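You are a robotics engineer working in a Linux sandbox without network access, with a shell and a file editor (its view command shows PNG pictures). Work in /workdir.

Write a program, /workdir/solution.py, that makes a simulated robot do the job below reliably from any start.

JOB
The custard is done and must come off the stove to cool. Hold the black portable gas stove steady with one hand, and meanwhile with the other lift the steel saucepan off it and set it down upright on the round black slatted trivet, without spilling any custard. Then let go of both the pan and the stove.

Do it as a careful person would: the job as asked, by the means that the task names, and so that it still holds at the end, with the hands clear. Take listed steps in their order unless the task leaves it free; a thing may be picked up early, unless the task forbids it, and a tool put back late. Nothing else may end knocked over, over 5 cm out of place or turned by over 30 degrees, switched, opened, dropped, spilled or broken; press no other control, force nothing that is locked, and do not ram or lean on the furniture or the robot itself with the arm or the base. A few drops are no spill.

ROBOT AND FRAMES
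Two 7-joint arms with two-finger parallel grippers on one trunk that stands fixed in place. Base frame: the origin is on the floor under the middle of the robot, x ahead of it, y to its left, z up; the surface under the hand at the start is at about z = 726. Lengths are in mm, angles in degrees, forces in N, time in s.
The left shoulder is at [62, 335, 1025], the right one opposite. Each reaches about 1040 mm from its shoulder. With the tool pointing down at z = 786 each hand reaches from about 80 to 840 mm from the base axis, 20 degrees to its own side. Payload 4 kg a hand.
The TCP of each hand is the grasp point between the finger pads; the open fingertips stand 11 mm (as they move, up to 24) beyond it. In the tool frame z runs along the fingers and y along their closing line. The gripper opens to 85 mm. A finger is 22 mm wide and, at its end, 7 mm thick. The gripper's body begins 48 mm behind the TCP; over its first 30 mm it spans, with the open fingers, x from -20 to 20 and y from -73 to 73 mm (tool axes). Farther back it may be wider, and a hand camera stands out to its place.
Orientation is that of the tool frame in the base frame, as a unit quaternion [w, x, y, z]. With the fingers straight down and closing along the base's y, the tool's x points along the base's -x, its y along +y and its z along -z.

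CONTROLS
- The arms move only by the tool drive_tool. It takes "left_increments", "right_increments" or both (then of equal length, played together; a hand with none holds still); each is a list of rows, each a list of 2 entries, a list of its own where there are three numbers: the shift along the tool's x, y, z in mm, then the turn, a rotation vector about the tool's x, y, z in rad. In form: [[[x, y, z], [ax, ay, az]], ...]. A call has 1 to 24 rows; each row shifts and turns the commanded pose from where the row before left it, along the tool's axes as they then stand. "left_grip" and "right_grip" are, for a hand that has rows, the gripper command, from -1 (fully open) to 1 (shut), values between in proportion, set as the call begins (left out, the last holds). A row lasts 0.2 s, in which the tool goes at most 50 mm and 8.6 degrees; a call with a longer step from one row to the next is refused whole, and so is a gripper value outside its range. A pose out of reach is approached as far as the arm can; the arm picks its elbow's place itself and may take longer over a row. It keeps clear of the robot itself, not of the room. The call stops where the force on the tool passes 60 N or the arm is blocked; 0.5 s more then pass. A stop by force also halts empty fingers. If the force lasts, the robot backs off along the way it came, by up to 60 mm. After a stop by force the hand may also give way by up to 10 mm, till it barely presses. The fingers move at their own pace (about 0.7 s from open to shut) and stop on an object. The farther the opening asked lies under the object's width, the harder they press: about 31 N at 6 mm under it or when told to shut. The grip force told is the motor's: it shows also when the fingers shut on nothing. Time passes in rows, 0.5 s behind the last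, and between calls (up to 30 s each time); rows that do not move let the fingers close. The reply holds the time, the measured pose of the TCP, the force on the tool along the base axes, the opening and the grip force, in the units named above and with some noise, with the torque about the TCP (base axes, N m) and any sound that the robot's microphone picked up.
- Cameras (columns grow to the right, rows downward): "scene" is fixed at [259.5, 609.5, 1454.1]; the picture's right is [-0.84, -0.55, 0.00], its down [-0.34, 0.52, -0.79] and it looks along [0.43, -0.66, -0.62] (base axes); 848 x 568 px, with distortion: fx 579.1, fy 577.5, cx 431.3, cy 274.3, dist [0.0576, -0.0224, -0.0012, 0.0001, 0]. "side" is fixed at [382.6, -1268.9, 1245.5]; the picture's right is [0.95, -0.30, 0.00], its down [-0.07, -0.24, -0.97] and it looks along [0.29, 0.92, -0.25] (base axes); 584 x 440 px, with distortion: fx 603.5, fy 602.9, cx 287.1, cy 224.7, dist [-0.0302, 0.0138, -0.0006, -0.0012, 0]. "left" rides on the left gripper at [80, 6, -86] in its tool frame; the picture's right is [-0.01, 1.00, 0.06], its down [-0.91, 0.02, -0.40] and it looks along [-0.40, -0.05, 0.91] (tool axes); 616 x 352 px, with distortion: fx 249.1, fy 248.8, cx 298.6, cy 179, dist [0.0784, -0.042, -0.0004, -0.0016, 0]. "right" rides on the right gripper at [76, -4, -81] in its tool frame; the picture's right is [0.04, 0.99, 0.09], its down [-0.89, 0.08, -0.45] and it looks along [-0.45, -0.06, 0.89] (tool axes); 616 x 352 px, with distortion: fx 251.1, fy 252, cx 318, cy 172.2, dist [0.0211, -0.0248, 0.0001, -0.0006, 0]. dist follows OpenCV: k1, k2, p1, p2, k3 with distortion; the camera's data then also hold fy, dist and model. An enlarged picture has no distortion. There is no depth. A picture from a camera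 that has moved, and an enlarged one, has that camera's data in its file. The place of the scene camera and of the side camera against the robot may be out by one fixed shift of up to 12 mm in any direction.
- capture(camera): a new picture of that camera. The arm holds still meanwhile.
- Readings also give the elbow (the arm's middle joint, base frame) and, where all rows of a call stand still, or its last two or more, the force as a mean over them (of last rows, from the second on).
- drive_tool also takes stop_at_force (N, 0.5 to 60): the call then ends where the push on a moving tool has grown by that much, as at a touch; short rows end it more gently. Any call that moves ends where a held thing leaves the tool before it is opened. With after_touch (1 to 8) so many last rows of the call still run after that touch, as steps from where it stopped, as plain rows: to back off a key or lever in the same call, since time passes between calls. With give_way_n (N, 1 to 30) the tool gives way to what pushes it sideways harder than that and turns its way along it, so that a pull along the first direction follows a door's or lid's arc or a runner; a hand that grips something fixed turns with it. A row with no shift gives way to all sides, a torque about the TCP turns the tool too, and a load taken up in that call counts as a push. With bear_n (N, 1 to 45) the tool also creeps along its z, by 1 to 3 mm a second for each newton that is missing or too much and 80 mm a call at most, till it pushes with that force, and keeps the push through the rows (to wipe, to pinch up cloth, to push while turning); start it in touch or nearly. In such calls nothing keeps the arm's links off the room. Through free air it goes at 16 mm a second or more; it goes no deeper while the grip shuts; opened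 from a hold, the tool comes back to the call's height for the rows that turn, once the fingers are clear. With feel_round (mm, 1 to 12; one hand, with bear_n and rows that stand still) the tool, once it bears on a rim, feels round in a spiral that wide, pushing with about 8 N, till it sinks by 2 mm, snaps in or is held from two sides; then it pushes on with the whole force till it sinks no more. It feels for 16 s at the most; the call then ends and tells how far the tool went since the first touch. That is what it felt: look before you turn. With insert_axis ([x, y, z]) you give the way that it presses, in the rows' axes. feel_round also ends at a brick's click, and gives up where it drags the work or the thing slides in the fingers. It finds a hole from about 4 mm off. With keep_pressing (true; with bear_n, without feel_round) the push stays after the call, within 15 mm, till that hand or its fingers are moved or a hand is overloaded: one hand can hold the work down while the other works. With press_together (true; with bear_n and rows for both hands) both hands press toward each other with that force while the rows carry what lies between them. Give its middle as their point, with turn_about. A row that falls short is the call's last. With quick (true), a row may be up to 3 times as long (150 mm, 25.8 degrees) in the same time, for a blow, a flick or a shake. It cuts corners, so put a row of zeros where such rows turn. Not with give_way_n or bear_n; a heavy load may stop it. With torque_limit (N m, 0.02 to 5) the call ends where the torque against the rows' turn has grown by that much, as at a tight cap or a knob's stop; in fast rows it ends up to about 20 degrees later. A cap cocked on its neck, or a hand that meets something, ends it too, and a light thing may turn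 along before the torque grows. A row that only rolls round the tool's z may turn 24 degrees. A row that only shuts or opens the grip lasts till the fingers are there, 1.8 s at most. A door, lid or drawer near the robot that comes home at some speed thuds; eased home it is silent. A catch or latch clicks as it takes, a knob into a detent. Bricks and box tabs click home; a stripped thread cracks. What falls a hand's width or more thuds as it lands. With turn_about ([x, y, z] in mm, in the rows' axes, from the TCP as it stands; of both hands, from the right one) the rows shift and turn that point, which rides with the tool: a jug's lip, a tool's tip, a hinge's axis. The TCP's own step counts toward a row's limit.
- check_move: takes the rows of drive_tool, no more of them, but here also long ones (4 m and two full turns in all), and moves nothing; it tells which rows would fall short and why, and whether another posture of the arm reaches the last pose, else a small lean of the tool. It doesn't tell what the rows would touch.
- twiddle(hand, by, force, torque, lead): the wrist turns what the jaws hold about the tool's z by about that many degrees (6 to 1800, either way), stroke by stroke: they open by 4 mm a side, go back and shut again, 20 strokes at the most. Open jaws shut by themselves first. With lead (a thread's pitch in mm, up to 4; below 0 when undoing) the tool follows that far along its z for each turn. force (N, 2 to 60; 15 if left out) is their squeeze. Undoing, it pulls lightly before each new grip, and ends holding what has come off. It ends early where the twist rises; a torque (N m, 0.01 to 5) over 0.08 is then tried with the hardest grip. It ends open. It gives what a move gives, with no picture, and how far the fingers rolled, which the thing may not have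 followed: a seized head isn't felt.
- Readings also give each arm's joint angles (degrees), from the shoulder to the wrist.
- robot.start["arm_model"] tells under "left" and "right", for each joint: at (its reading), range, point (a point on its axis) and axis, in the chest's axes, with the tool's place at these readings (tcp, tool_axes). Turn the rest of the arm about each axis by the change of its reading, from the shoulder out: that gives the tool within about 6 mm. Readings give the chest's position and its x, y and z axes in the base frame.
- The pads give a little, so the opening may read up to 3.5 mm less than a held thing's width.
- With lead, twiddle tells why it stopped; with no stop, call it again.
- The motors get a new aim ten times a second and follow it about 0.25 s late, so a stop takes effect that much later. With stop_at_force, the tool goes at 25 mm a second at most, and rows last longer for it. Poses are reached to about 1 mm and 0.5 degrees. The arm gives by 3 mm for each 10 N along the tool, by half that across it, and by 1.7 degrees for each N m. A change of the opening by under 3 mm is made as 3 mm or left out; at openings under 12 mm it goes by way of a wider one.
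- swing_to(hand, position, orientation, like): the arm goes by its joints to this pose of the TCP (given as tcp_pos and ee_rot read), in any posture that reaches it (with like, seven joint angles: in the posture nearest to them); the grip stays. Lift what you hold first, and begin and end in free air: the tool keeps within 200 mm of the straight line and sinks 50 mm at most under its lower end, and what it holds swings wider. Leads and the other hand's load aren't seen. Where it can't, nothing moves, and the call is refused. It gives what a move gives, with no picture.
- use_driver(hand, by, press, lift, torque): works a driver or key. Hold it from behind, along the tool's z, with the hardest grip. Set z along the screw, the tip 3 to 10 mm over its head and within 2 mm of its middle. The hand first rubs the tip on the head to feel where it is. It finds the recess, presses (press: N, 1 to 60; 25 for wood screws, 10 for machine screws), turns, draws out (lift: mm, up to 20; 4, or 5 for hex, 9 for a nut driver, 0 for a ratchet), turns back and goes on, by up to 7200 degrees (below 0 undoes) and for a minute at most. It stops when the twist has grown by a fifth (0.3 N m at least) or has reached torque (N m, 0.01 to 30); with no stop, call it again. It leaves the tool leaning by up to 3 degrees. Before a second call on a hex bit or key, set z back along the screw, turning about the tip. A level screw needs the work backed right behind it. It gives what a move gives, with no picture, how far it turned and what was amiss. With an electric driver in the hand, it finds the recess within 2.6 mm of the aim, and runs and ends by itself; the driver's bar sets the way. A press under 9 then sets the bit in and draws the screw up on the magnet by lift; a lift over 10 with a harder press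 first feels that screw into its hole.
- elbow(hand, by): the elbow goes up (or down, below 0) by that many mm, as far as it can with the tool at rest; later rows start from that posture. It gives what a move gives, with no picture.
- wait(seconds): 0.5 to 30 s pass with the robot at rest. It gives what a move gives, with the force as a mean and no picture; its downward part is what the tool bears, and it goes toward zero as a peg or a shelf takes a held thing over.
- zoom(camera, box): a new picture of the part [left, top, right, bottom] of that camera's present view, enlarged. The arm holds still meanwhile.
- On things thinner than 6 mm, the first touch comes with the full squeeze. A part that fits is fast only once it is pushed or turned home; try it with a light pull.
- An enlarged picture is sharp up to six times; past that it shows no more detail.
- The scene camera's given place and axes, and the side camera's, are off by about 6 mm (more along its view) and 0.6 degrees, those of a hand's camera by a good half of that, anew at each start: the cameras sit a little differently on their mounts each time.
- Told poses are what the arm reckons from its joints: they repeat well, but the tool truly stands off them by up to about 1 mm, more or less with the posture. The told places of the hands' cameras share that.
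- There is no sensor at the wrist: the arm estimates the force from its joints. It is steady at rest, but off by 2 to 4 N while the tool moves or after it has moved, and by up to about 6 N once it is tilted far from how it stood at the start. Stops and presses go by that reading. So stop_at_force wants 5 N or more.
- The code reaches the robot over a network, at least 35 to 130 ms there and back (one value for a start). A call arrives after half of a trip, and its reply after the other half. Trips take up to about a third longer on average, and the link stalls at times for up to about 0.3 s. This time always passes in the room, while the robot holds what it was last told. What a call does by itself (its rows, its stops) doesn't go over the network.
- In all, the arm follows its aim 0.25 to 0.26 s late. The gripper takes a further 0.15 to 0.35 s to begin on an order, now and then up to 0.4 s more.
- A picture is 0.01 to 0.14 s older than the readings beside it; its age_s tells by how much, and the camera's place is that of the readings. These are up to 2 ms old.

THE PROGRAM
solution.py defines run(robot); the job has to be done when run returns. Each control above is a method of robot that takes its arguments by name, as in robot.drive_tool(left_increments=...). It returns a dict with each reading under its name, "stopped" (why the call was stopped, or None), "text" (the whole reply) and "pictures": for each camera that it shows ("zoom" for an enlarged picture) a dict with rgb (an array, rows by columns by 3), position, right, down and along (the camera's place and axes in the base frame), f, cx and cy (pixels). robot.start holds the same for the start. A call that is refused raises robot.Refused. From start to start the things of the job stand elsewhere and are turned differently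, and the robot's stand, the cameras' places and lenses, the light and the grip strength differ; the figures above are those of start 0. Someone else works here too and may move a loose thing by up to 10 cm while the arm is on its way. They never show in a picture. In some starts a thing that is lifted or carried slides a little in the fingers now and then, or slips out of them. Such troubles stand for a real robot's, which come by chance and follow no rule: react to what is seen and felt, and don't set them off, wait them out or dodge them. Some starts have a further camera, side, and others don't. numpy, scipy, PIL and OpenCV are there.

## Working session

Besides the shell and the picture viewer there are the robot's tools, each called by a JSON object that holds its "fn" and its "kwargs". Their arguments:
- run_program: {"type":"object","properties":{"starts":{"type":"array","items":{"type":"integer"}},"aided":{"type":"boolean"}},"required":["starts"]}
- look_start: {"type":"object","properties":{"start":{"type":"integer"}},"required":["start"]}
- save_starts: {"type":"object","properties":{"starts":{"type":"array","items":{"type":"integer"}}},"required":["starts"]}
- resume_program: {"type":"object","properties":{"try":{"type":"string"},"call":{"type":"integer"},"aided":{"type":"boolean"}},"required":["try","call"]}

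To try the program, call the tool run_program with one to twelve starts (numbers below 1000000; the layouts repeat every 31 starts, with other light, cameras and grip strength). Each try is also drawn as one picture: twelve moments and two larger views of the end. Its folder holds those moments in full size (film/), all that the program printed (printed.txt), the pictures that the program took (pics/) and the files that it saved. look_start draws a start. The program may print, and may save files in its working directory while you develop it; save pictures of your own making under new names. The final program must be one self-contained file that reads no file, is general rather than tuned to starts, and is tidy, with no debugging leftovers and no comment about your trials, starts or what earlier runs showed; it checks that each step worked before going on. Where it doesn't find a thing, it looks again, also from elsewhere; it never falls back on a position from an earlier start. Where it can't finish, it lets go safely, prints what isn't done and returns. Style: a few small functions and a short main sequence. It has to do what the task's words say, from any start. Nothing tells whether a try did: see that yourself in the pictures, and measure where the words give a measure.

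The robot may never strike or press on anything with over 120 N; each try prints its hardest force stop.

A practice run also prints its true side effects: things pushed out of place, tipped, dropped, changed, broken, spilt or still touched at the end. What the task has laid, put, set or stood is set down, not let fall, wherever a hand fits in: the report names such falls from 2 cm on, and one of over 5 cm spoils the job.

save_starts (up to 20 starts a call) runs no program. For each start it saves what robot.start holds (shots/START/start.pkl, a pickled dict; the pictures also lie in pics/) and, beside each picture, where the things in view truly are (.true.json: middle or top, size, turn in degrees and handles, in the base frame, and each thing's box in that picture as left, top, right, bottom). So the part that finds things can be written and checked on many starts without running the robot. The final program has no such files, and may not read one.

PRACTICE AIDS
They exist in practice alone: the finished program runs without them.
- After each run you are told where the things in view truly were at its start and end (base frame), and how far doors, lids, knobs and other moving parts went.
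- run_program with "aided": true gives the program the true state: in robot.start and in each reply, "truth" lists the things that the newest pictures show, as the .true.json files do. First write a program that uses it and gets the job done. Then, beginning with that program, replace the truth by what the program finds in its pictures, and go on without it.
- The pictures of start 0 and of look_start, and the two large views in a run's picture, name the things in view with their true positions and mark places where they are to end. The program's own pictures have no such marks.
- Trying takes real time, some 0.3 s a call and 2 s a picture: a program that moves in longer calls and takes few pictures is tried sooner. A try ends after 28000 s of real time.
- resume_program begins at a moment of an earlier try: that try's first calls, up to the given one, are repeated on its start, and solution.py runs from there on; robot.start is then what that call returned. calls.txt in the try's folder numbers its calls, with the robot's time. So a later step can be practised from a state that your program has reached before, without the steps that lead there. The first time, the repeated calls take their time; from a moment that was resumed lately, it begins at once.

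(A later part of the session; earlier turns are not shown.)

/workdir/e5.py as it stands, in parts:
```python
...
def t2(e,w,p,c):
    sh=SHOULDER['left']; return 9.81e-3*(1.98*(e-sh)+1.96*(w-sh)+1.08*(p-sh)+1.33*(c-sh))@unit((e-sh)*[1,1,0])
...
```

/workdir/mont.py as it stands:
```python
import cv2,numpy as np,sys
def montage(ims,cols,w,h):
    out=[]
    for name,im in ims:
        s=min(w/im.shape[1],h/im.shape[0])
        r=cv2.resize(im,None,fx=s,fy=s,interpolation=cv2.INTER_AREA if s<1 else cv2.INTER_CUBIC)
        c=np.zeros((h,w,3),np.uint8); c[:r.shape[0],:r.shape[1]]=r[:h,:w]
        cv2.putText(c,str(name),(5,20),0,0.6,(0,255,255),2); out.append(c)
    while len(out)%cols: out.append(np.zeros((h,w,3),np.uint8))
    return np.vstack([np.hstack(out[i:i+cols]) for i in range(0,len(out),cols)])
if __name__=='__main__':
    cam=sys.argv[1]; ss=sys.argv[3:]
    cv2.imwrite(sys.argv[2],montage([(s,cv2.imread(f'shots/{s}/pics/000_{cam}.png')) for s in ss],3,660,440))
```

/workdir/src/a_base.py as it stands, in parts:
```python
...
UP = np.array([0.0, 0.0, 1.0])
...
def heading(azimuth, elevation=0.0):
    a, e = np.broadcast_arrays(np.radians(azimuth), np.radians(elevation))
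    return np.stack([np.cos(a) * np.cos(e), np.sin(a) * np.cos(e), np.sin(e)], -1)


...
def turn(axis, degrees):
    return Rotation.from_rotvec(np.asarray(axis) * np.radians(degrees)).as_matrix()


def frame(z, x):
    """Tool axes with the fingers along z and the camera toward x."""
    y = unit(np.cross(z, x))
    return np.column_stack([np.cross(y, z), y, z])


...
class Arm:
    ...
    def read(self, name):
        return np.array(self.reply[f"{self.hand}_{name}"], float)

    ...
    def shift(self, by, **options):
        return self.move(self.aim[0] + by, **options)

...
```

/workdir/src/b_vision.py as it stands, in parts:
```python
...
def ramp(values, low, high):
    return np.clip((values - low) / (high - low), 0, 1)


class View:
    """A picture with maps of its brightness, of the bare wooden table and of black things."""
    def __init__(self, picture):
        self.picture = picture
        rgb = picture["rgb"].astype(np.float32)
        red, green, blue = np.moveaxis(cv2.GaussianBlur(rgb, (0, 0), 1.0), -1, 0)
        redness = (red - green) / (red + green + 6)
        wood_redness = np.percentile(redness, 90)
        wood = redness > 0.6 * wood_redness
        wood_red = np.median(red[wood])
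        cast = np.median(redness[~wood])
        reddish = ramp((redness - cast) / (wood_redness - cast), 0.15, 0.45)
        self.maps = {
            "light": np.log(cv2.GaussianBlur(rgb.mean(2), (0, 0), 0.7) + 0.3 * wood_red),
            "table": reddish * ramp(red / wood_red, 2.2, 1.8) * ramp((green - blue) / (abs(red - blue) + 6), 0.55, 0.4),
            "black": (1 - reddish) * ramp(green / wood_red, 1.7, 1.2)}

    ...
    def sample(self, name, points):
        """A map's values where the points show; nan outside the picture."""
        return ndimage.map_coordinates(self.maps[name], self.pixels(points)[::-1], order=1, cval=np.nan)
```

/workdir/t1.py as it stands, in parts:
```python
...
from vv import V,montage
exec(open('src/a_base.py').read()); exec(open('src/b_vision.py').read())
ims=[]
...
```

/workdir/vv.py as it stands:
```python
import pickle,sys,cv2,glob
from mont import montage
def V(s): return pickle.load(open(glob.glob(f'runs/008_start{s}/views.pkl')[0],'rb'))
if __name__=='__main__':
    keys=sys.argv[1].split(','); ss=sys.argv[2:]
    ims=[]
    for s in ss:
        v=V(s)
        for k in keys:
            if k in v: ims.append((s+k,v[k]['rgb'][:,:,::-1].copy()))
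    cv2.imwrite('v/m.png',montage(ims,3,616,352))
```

View /workdir/v/m.png

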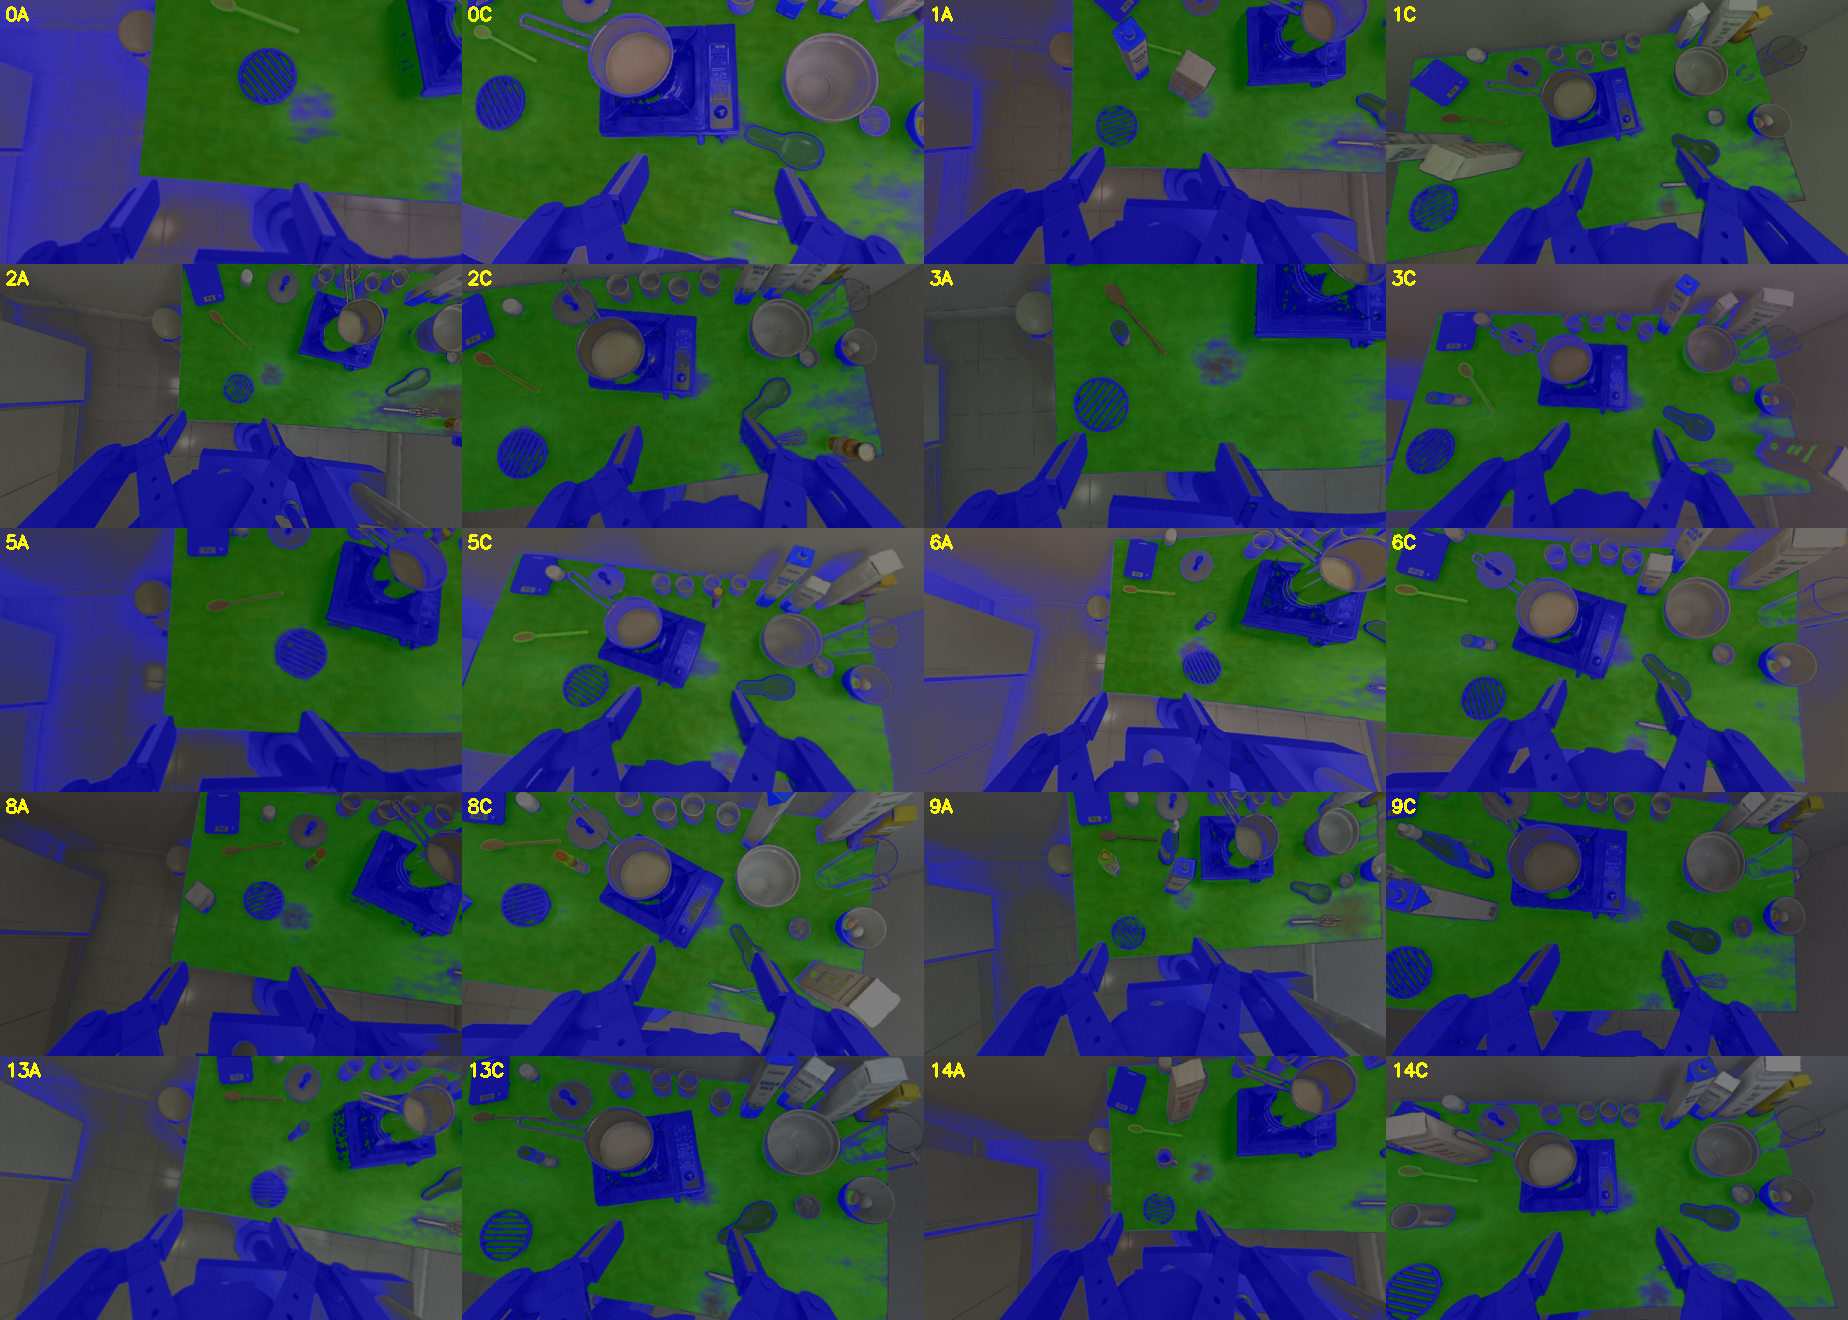

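```bash
cd /workdir && python - <<'E'
s=open('src/b_vision.py').read()
s=s.replace("""        wood_redness = np.percentile(redness, 90)
        wood = redness > 0.6 * wood_redness
        wood_red = np.median(red[wood])
        cast = np.median(redness[~wood])
        reddish = ramp((redness - cast) / (wood_redness - cast), 0.15, 0.45)
""","""        wood = redness > 0.55 * np.percentile(redness, 99)
        wood_red, cast = np.median(red[wood]), np.median(redness[~wood])
        reddish = ramp(redness - cast, *np.array([0.17, 0.5]) * (np.median(redness[wood]) - cast))
""").replace("ramp(green / wood_red, 1.7, 1.2)","ramp(green / wood_red, 1.5, 1.1)")
s+='''

def contrast(views, name, inside, outside, cap=1.0):
    """Mean step of a map from the outside points to the inside points."""
    steps = [np.clip(view.sample(name, inside) - view.sample(name, outside), -cap, cap) for view in views]
    return np.nan_to_num(steps).mean((0, -1))


def search(score, guess, span, step):
    """The best-scoring parameters within span of the guess, on ever finer grids, and their score."""
    best, step = np.array(guess, float), np.array(step, float)
    counts = np.round(np.array(span) / step)
    for _ in range(8):
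        grid = best + step * np.stack(np.meshgrid(*[np.arange(-n, n + 1) for n in counts]), -1).reshape(-1, len(best))
        scores = np.concatenate([score(*part.T[..., None]) for part in np.array_split(grid, 1 + len(grid) // 3000)])
        best, counts, step = grid[scores.argmax()], np.minimum(counts, 2), step * 0.55
    return best, scores.max()


def ring(x, y, z, radius, count=48):
    angles = np.linspace(0, 2 * np.pi, count, endpoint=False)
    return np.stack(np.broadcast_arrays(x + radius * np.cos(angles), y + radius * np.sin(angles), z), -1)


def placed(x, y, z, yaw, points):
    """Points of a thing's own frame, in the base frame."""
    c, s = np.cos(np.radians(yaw)), np.sin(np.radians(yaw))
    u, v, w = np.transpose(points)
    return np.stack(np.broadcast_arrays(x + c * u - s * v, y + s * u + c * v, z + w), -1)


def spot_pan(views):
    """Rough middle of the rim: a bright disc with the black stove under it."""
    def score(x, y, z):
        stove = np.nan_to_num([view.sample("black", ring(x, y, z - 105, 115, 16)) for view in views]).mean((0, -1))
        return stove * contrast(views, "light", ring(x, y, z, RIM - 7, 24), ring(x, y, z, RIM + 7, 24), 0.6)
    return search(score, [780, -150, 915], [250, 350, 40], [8, 8, 20])


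def fit_rim(views, guess, span):
    """Middle and radius of the pan's rim."""
    def score(x, y, z, radius):
        return sum(contrast(views, "light", ring(x, y, z, radius - d), ring(x, y, z, radius + d), 0.8) for d in (1.2, 4))
    return search(score, guess, span, [3, 3, 5, 1.5])
'''
open('src/b_vision.py','w').write(s)
E
cat > t2.py <<'E'
import sys,time
from vv import V,montage
RIM=82.5
exec(open('src/a_base.py').read()); exec(open('src/b_vision.py').read())
np.set_printoptions(precision=1,suppress=True,linewidth=250)
def tr(v):
    T=v['T']; P=T['saucepan']; S=T['portable gas stove']; k=P['size'][1]/165
    h=P['yaw']; c=np.array(P['centre'])-heading(h)*(P['size'][0]-P['size'][1])/2; c[2]=P['handles'][0][2]+2
    return np.r_[c,h],k,S['centre'][2]-S['size'][2]/2
SS='0 1 2 3 5 6 8 9 13 14 18 19'.split()
if __name__=='__main__':
  for s in SS:
    v=V(s); pan,k,table=tr(v); t=time.time()
    a,sa=spot_pan([View(v['C0'])]); t1=time.time()
    b,sb=fit_rim([View(v['Cz']),View(v['Bz'])],[*a,RIM],[15,15,35,3])
    c,sc=fit_rim([View(v['Bz'])],[*pan[:3],RIM*k],[15,15,0,0])
    T=v['T']
    print(s,a-pan[:3],'%.2f'%sa,b-[*pan[:3],RIM*k],'%.2f'%sb,c[:2]-pan[:2],'%.2f'%sc,'t %.1f %.1f'%(t1-t,time.time()-t1),'%.1f'%((pan[2]-table)/k),np.array(T['saucepan']['size'])/k,np.array(T['portable gas stove']['size'])/k,np.array(T['trivet']['size'])/k)
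E
python t2.py
```

```text
0 [-4.8  4.9 -7.6] 0.43 [-1.1 -1.7 -9.4  1.3] 1.09 [-2.9  3.4] 1.36 t 0.1 0.4 199.0 [317. 165. 105.] [347. 280.  94.] [116. 116.]
1 [-10.2   1.7   6.4] 0.37 [-0.1  0.8 -0.8  0.2] 1.25 [1.8 0.6] 1.48 t 0.1 0.4 197.8 [315.1 165.  104.4] [345.9 279.3  93.4] [116.3 116.3]
2 [ 11.    3.6 -17.3] 0.33 [-3.  -0.3 -3.5  0.5] 1.29 [-5.7  2.1] 1.25 t 0.1 0.4 198.8 [316.7 165.  104.5] [347.4 280.8  94.3] [116.8 116.8]
3 [  3.6   8.6 -10.1] 0.45 [-0.8  1.5 -5.7  0.8] 1.33 [-1.5  4.8] 1.47 t 0.1 0.4 198.9 [316.8 165.  105.3] [347.2 280.4  94.1] [116.4 116.4]
5 [ 0.1 -0.7  8.6] 0.49 [-1.5 -0.8  1.7 -0.5] 1.08 [-2.3 -1.4] 1.33 t 0.1 0.4 198.3 [314.6 165.  104.5] [345.4 278.8  93.3] [170.1 170.1  17.4]
6 [-9.6  7.4  4.5] 0.40 [-0.6  0.9 -9.7  1.3] 1.09 [-2.7  6.8] 1.30 t 0.1 0.4 198.2 [316.3 165.  104.5] [346.6 280.2  93.7] [116.2 116.2]
8 [-6.3 -2.8 20.6] 0.36 [-2.9 -2.7  3.  -0.4] 1.38 [-0.6 -5.2] 1.48 t 0.1 0.4 197.7 [314.9 165.  104.6] [345.1 278.7  93.6] [115.7 115.7]
9 [ 12.5   9.4 -10.1] 0.34 [2.9 1.7 1.8 0.8] 1.32 [4.5 1. ] 1.45 t 0.1 0.4 197.6 [315.7 165.  104.9] [346.3 279.1  93.7] [116.1 116.1]
13 [3.5 8.5 0.6] 0.38 [-1.9  2.7  3.4 -0.9] 1.49 [-1.1  0.6] 1.49 t 0.1 0.4 198.6 [315.7 165.  104.9] [346.3 279.1  93.7] [116.1 116.1]
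14 [-16.2  -8.3  22.5] 0.38 [-4.1 -0.6 -2.5  0.1] 1.18 [-1.8  0.9] 1.44 t 0.1 0.4 199.4 [315.3 165.  105.1] [346.7 279.9  94.3] [115.9 115.9]
18 [ 3.8 -8.3  1.9] 0.33 [ 2.9 -2.7 -5.4  0.9] 1.45 [-0.4  1.1] 1.40 t 0.1 0.4 198.1 [315.2 165.  104.7] [345.8 279.6  93.9] [115.6 115.6]
19 [ 0.5 -2.8  2.8] 0.38 [ 2.2  1.5 -5.4  1.9] 1.21 [2.7 4.2] 1.42 t 0.1 0.4 198.9 [315.8 165.  105.3] [346.2 280.4  94.1] [171.1 171.1  17.2]
```

```bash
cd /workdir && cat > t3.py <<'E'
from t2 import *
A=[];B=[];C=[]
for s in SS:
    v=V(s); pan,k,table=tr(v); S=v['T']['portable gas stove']
    w=View(v['Bz']); c,_=fit_rim([w],[pan[0],pan[1],pan[2]-2.7,RIM*k],[15,15,0,3])
    u,vv=np.meshgrid(np.arange(60,250,.25),np.arange(30,-30,-.25))
    X=placed(c[0],c[1],pan[2]-2,pan[3],k*np.c_[u.ravel(),vv.ravel(),(u.ravel()-155)*.14])
    A.append(np.exp(w.sample('light',X).reshape(u.shape)))
    w=View(v['Cz']); u,vv=np.meshgrid(np.arange(-190,190,.5),np.arange(170,-170,-.5))
    X=placed(*S['centre'][:2],table+88*k,S['yaw'],k*np.c_[u.ravel(),vv.ravel(),0*u.ravel()])
    B.append(np.dstack([w.sample(n,X).reshape(u.shape) for n in('light','table')]))
a=np.nanmean(A,0); b=np.nanmean(B,0)
for r in (95,120,150,180,210): 
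    p=a[:,(r-60)*4-8:(r-60)*4+8].mean(1); p=p-np.median(p); m=np.flatnonzero(np.diff(p>p.max()*.45)); print(r,30-m/4)
t=b[...,1]
print('front',170-np.flatnonzero(np.diff(np.nanmean(t[:,100:500],1)>.5))/2,'back',170-np.flatnonzero(np.diff(np.nanmean(t[:,560:700],1)>.5))/2,'sides',np.flatnonzero(np.diff(np.nanmean(t[500:600],0)>.5))/2-190)
cv2.imwrite('v/m.png',np.nan_to_num(np.vstack([a,A[0],np.exp(b[...,0])*2.5-50])).clip(0,255).astype(np.uint8))
E
python t3.py 2>&1 | grep -v Warn
```

```text
95 [ 16.    9.8  -9.2 -15.8]
120 [ 15.5   9.2  -9.2 -15.8]
150 [ 15.2   8.8  -9.2 -15.8]
180 [ 14.8   8.2  -9.  -15.8]
210 [ 14.2   7.8  -9.  -16. ]
front [ 140.  -141.5] back [ 133.  -145.5] sides [-166.5  183. ]
```

View /workdir/v/m.png

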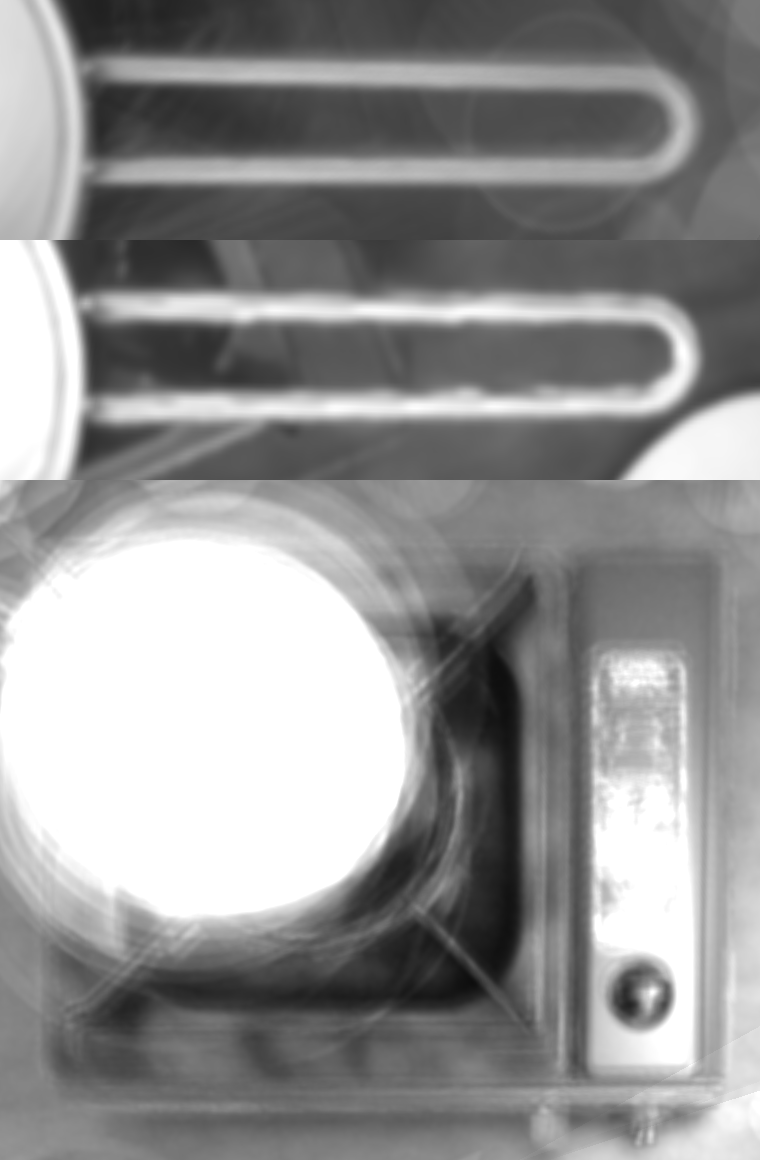

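```bash
cd /workdir && cat >> src/b_vision.py <<'E'


def fit_handle(views, middle, guess=90.0, span=180.0):
    """Direction of the handle: two bright wires that run out from the rim."""
    def wires(yaw, shift, offsets):
        return placed(*middle, yaw, [(r, side * d, handle_height(r)) for r in range(95, 210, 6)
                                     for side in (-1, 1) for d in offsets]) + shift[..., None] * heading(yaw + 90)

    def score(yaw):
        shifts = np.arange(-6.0, 7.0)[:, None, None]
        return np.mean([contrast([view], "light", wires(yaw, shifts, (12.3, 12.3)), wires(yaw, shifts, (6, 18.6)), 0.4).max(0)
                        for view in views], 0)
    best, quality = search(score, [guess], [span], [1])
    return best[0], quality


def fit_stove(views, rim):
    """Middle and turn of the stove's top, from its outline against the table."""
    t = np.linspace(-0.9, 0.9, 12)
    square = np.array([p for s in (-1, 1) for a in t for p in ((a, s, 0), (s, a, 0))])

    def score(band):
        def of(x, y, z, yaw):
            return contrast(views, "table", *(placed(x, y, z, yaw, square * (STOVE_HALF + d)) for d in (band, -band)))
        return of
    rough, _ = search(score(12), [*(rim - STOVE_TO_RIM * UP), -90], [100, 100, 0, 80], [10, 10, 1, 5])
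    return search(score(4), rough, [9, 9, 18, 3], [3, 3, 6, 1])


def fit_trivet(views, guess, span, radius):
    """Middle of the trivet's top: a black ring with bare table round it."""
    def score(x, y):
        return np.mean([np.nan_to_num(view.sample("black", ring(x, y, guess[2], radius - 4)) *
                                      view.sample("table", ring(x, y, guess[2], radius + d))).mean(-1)
                        for view in views for d in (3, 9)], 0)
    best, quality = search(score, guess[:2], span, [5, 5])
    return np.array([*best, guess[2]]), quality


def map_room(views, table):
    """A function that gives the distance from points to whatever stands on the table.

    Space is free where some picture shows bare table behind it, and so is all above it."""
    corner, cell = np.array([100.0, -400.0, table]), 10
    points = corner + cell * np.stack(np.indices((105, 135, 36)), -1)
    free = np.any([view.sample("table", points) > 0.6 for view in views], 0)
    top = np.zeros(free.shape[:2], np.uint8)
    cv2.fillConvexPoly(top, cv2.convexHull(cv2.findNonZero(ndimage.binary_opening(free[..., 0], iterations=2).astype(np.uint8))), 1)
    taken = (np.cumsum(free, 2) < 3) & ~free & ndimage.binary_erosion(top, iterations=2)[..., None]
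    taken[..., 27:] = False
    distance = cell * ndimage.distance_transform_edt(~taken)
    map_room.taken = taken
    return lambda at: ndimage.map_coordinates(distance, ((at - corner) / cell).T, order=1, mode="nearest")
E
cat > t4.py <<'E'
from t2 import *
import t2
t2.STOVE_HALF=np.array([174.5,139.5,0]); t2.STOVE_TO_RIM=110; t2.handle_height=lambda r:(r-155)*.14
ims=[]
for s in SS:
    v=V(s); pan,k,table=tr(v); T=v['T']; S=T['portable gas stove']; t=[time.time()]
    W={n:View(v[n]) for n in ('A','Az','C0','C','Cz','B','Bz')}
    b,sb=fit_rim([W['Cz'],W['Bz']],[*pan[:2],pan[2]-2.7,RIM],[15,15,0,3]); t.append(time.time())
    h,sh=fit_handle([W['Cz'],W['Bz']],b[:3]); h2,sh2=fit_handle([W['Cz'],W['Bz']],b[:3],h+180,165); t.append(time.time())
    st,ss=fit_stove([W['C']],b[:3]); t.append(time.time())
    tv,sv=fit_trivet([W['A'],W['C0']],[560,300,table+17],[300,380],85*k); t.append(time.time())
    tv2,sv2=fit_trivet([W['Az']],tv,[20,20],85*k)
    room=map_room([W[n] for n in ('A','C0','C','B')],table); t.append(time.time())
    tt=np.array(T['trivet'].get('top',T['trivet'].get('centre')))
    print(s,b[:2]-pan[:2],'R%.1f'%(b[3]/k),'h %.1f %.2f/%.2f'%(h-pan[3],sh,sh2),'stove',((st[:3]-S['centre'])@turn(UP,S['yaw']))[:2],'%.0f %.1f %.2f'%(st[2]-table,st[3]-S['yaw'],ss),'triv',(tv-tt)[:2],'%.2f'%sv,(tv2-tt)[:2],'%.2f'%sv2,np.diff(t))
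    H=(map_room.taken*np.arange(1,37)).max(2); im=cv2.applyColorMap((H*9).astype(np.uint8),cv2.COLORMAP_TURBO); im=cv2.resize(im,None,fx=3,fy=3,interpolation=0)
    for n,o in T.items():
        if 'size' in o and 'centre' in o and len(o['size'])==3:
            X=placed(*o['centre'],o['yaw'],np.array([[1,1,0],[1,-1,0],[-1,-1,0],[-1,1,0]])*o['size']/2)
            cv2.polylines(im,[np.int32(((X[:,:2]-[95,-405])*.3)[:,::-1])],True,cv2.applyColorMap(np.uint8([[(o['centre'][2]+o['size'][2]/2-table)*.9]]),cv2.COLORMAP_TURBO)[0,0].tolist(),1)
    ims.append((s,im[::-1,::-1].copy()))
cv2.imwrite('v/m.png',montage(ims,4,405,315))
E
python t4.py
```

```text
0 [-2.3  1.2] R83.5 h -1.4 0.40/0.06 stove [-0.4 -2.3] 67 0.0 0.65 triv [-5.3  0.7] 0.59 [-5.9  1. ] 0.95 [0.1 0.3 0.1 0.4 0.2]
1 [ 1.8 -0.1] R83.4 h -0.3 0.37/0.06 stove [-3.4 -0.2] 78 0.5 0.57 triv [1.4 2.1] 0.76 [2.6 1.2] 1.00 [0.1 0.2 0.1 0.4 0.2]
2 [-3.3 -0.2] R82.8 h -0.8 0.22/0.06 stove [-4.1  2.1] 63 0.6 0.63 triv [-1.7 -7.6] 0.67 [-4.3 -5.5] 0.76 [0.1 0.2 0.1 0.4 0.2]
3 [-1.1  2.3] R82.7 h -0.1 0.28/0.07 stove [-5.1  2.1] 61 0.0 0.55 triv [-1.  -0.6] 0.66 [-2.9  0.2] 1.00 [0.1 0.2 0.1 0.4 0.2]
5 [ 0.1 -1.2] R82.7 h 0.3 0.36/0.09 stove [-9.8  6.9] 58 -0.1 0.61 triv [2.  1.4] 0.57 [-1.   0.3] 0.77 [0.1 0.2 0.1 0.4 0.2]
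6 [-2.3  4.8] R82.2 h 0.1 0.33/0.07 stove [ 2.5 -5.1] 78 -0.1 0.62 triv [-0.4  6. ] 0.38 [-3.6  4.6] 0.73 [0.1 0.2 0.1 0.4 0.2]
8 [ 0.1 -4.6] R83.1 h 0.3 0.28/0.08 stove [0.  0.8] 74 -0.6 0.70 triv [-0.3 -3.5] 0.71 [ 1.8 -5.9] 0.88 [0.1 0.2 0.1 0.4 0.2]
9 [5.3 0.7] R83.5 h 0.2 0.26/0.07 stove [-4.5  5.1] 76 0.5 0.71 triv [5.  1.7] 0.69 [ 6.6 -0.3] 1.00 [0.1 0.2 0.1 0.4 0.2]
13 [0.7 1.5] R83.0 h -1.0 0.40/0.07 stove [-9.1  7.3] 65 0.6 0.57 triv [2.5 1. ] 0.58 [ 2.7 -2.1] 0.68 [0.1 0.2 0.1 0.4 0.2]
14 [-4.1 -0.6] R82.7 h -0.6 0.33/0.06 stove [ 1.1 -6.9] 83 0.3 0.56 triv [ 1.3 -3.9] 0.52 [ 2.4 -3.7] 1.00 [0.1 0.2 0.1 0.4 0.2]
18 [ 1.8 -3.2] R82.8 h 0.2 0.34/0.07 stove [2.8 4.4] 79 -1.3 0.68 triv [ 5.4 -3.6] 0.58 [ 4.  -0.9] 0.70 [0.1 0.2 0.1 0.4 0.2]
19 [0.4 1.3] R83.9 h 0.2 0.33/0.05 stove [-2.4  1.7] 69 0.8 0.66 triv [-0.9  2. ] 0.75 [2.7 5.6] 0.82 [0.1 0.2 0.1 0.4 0.2]
```

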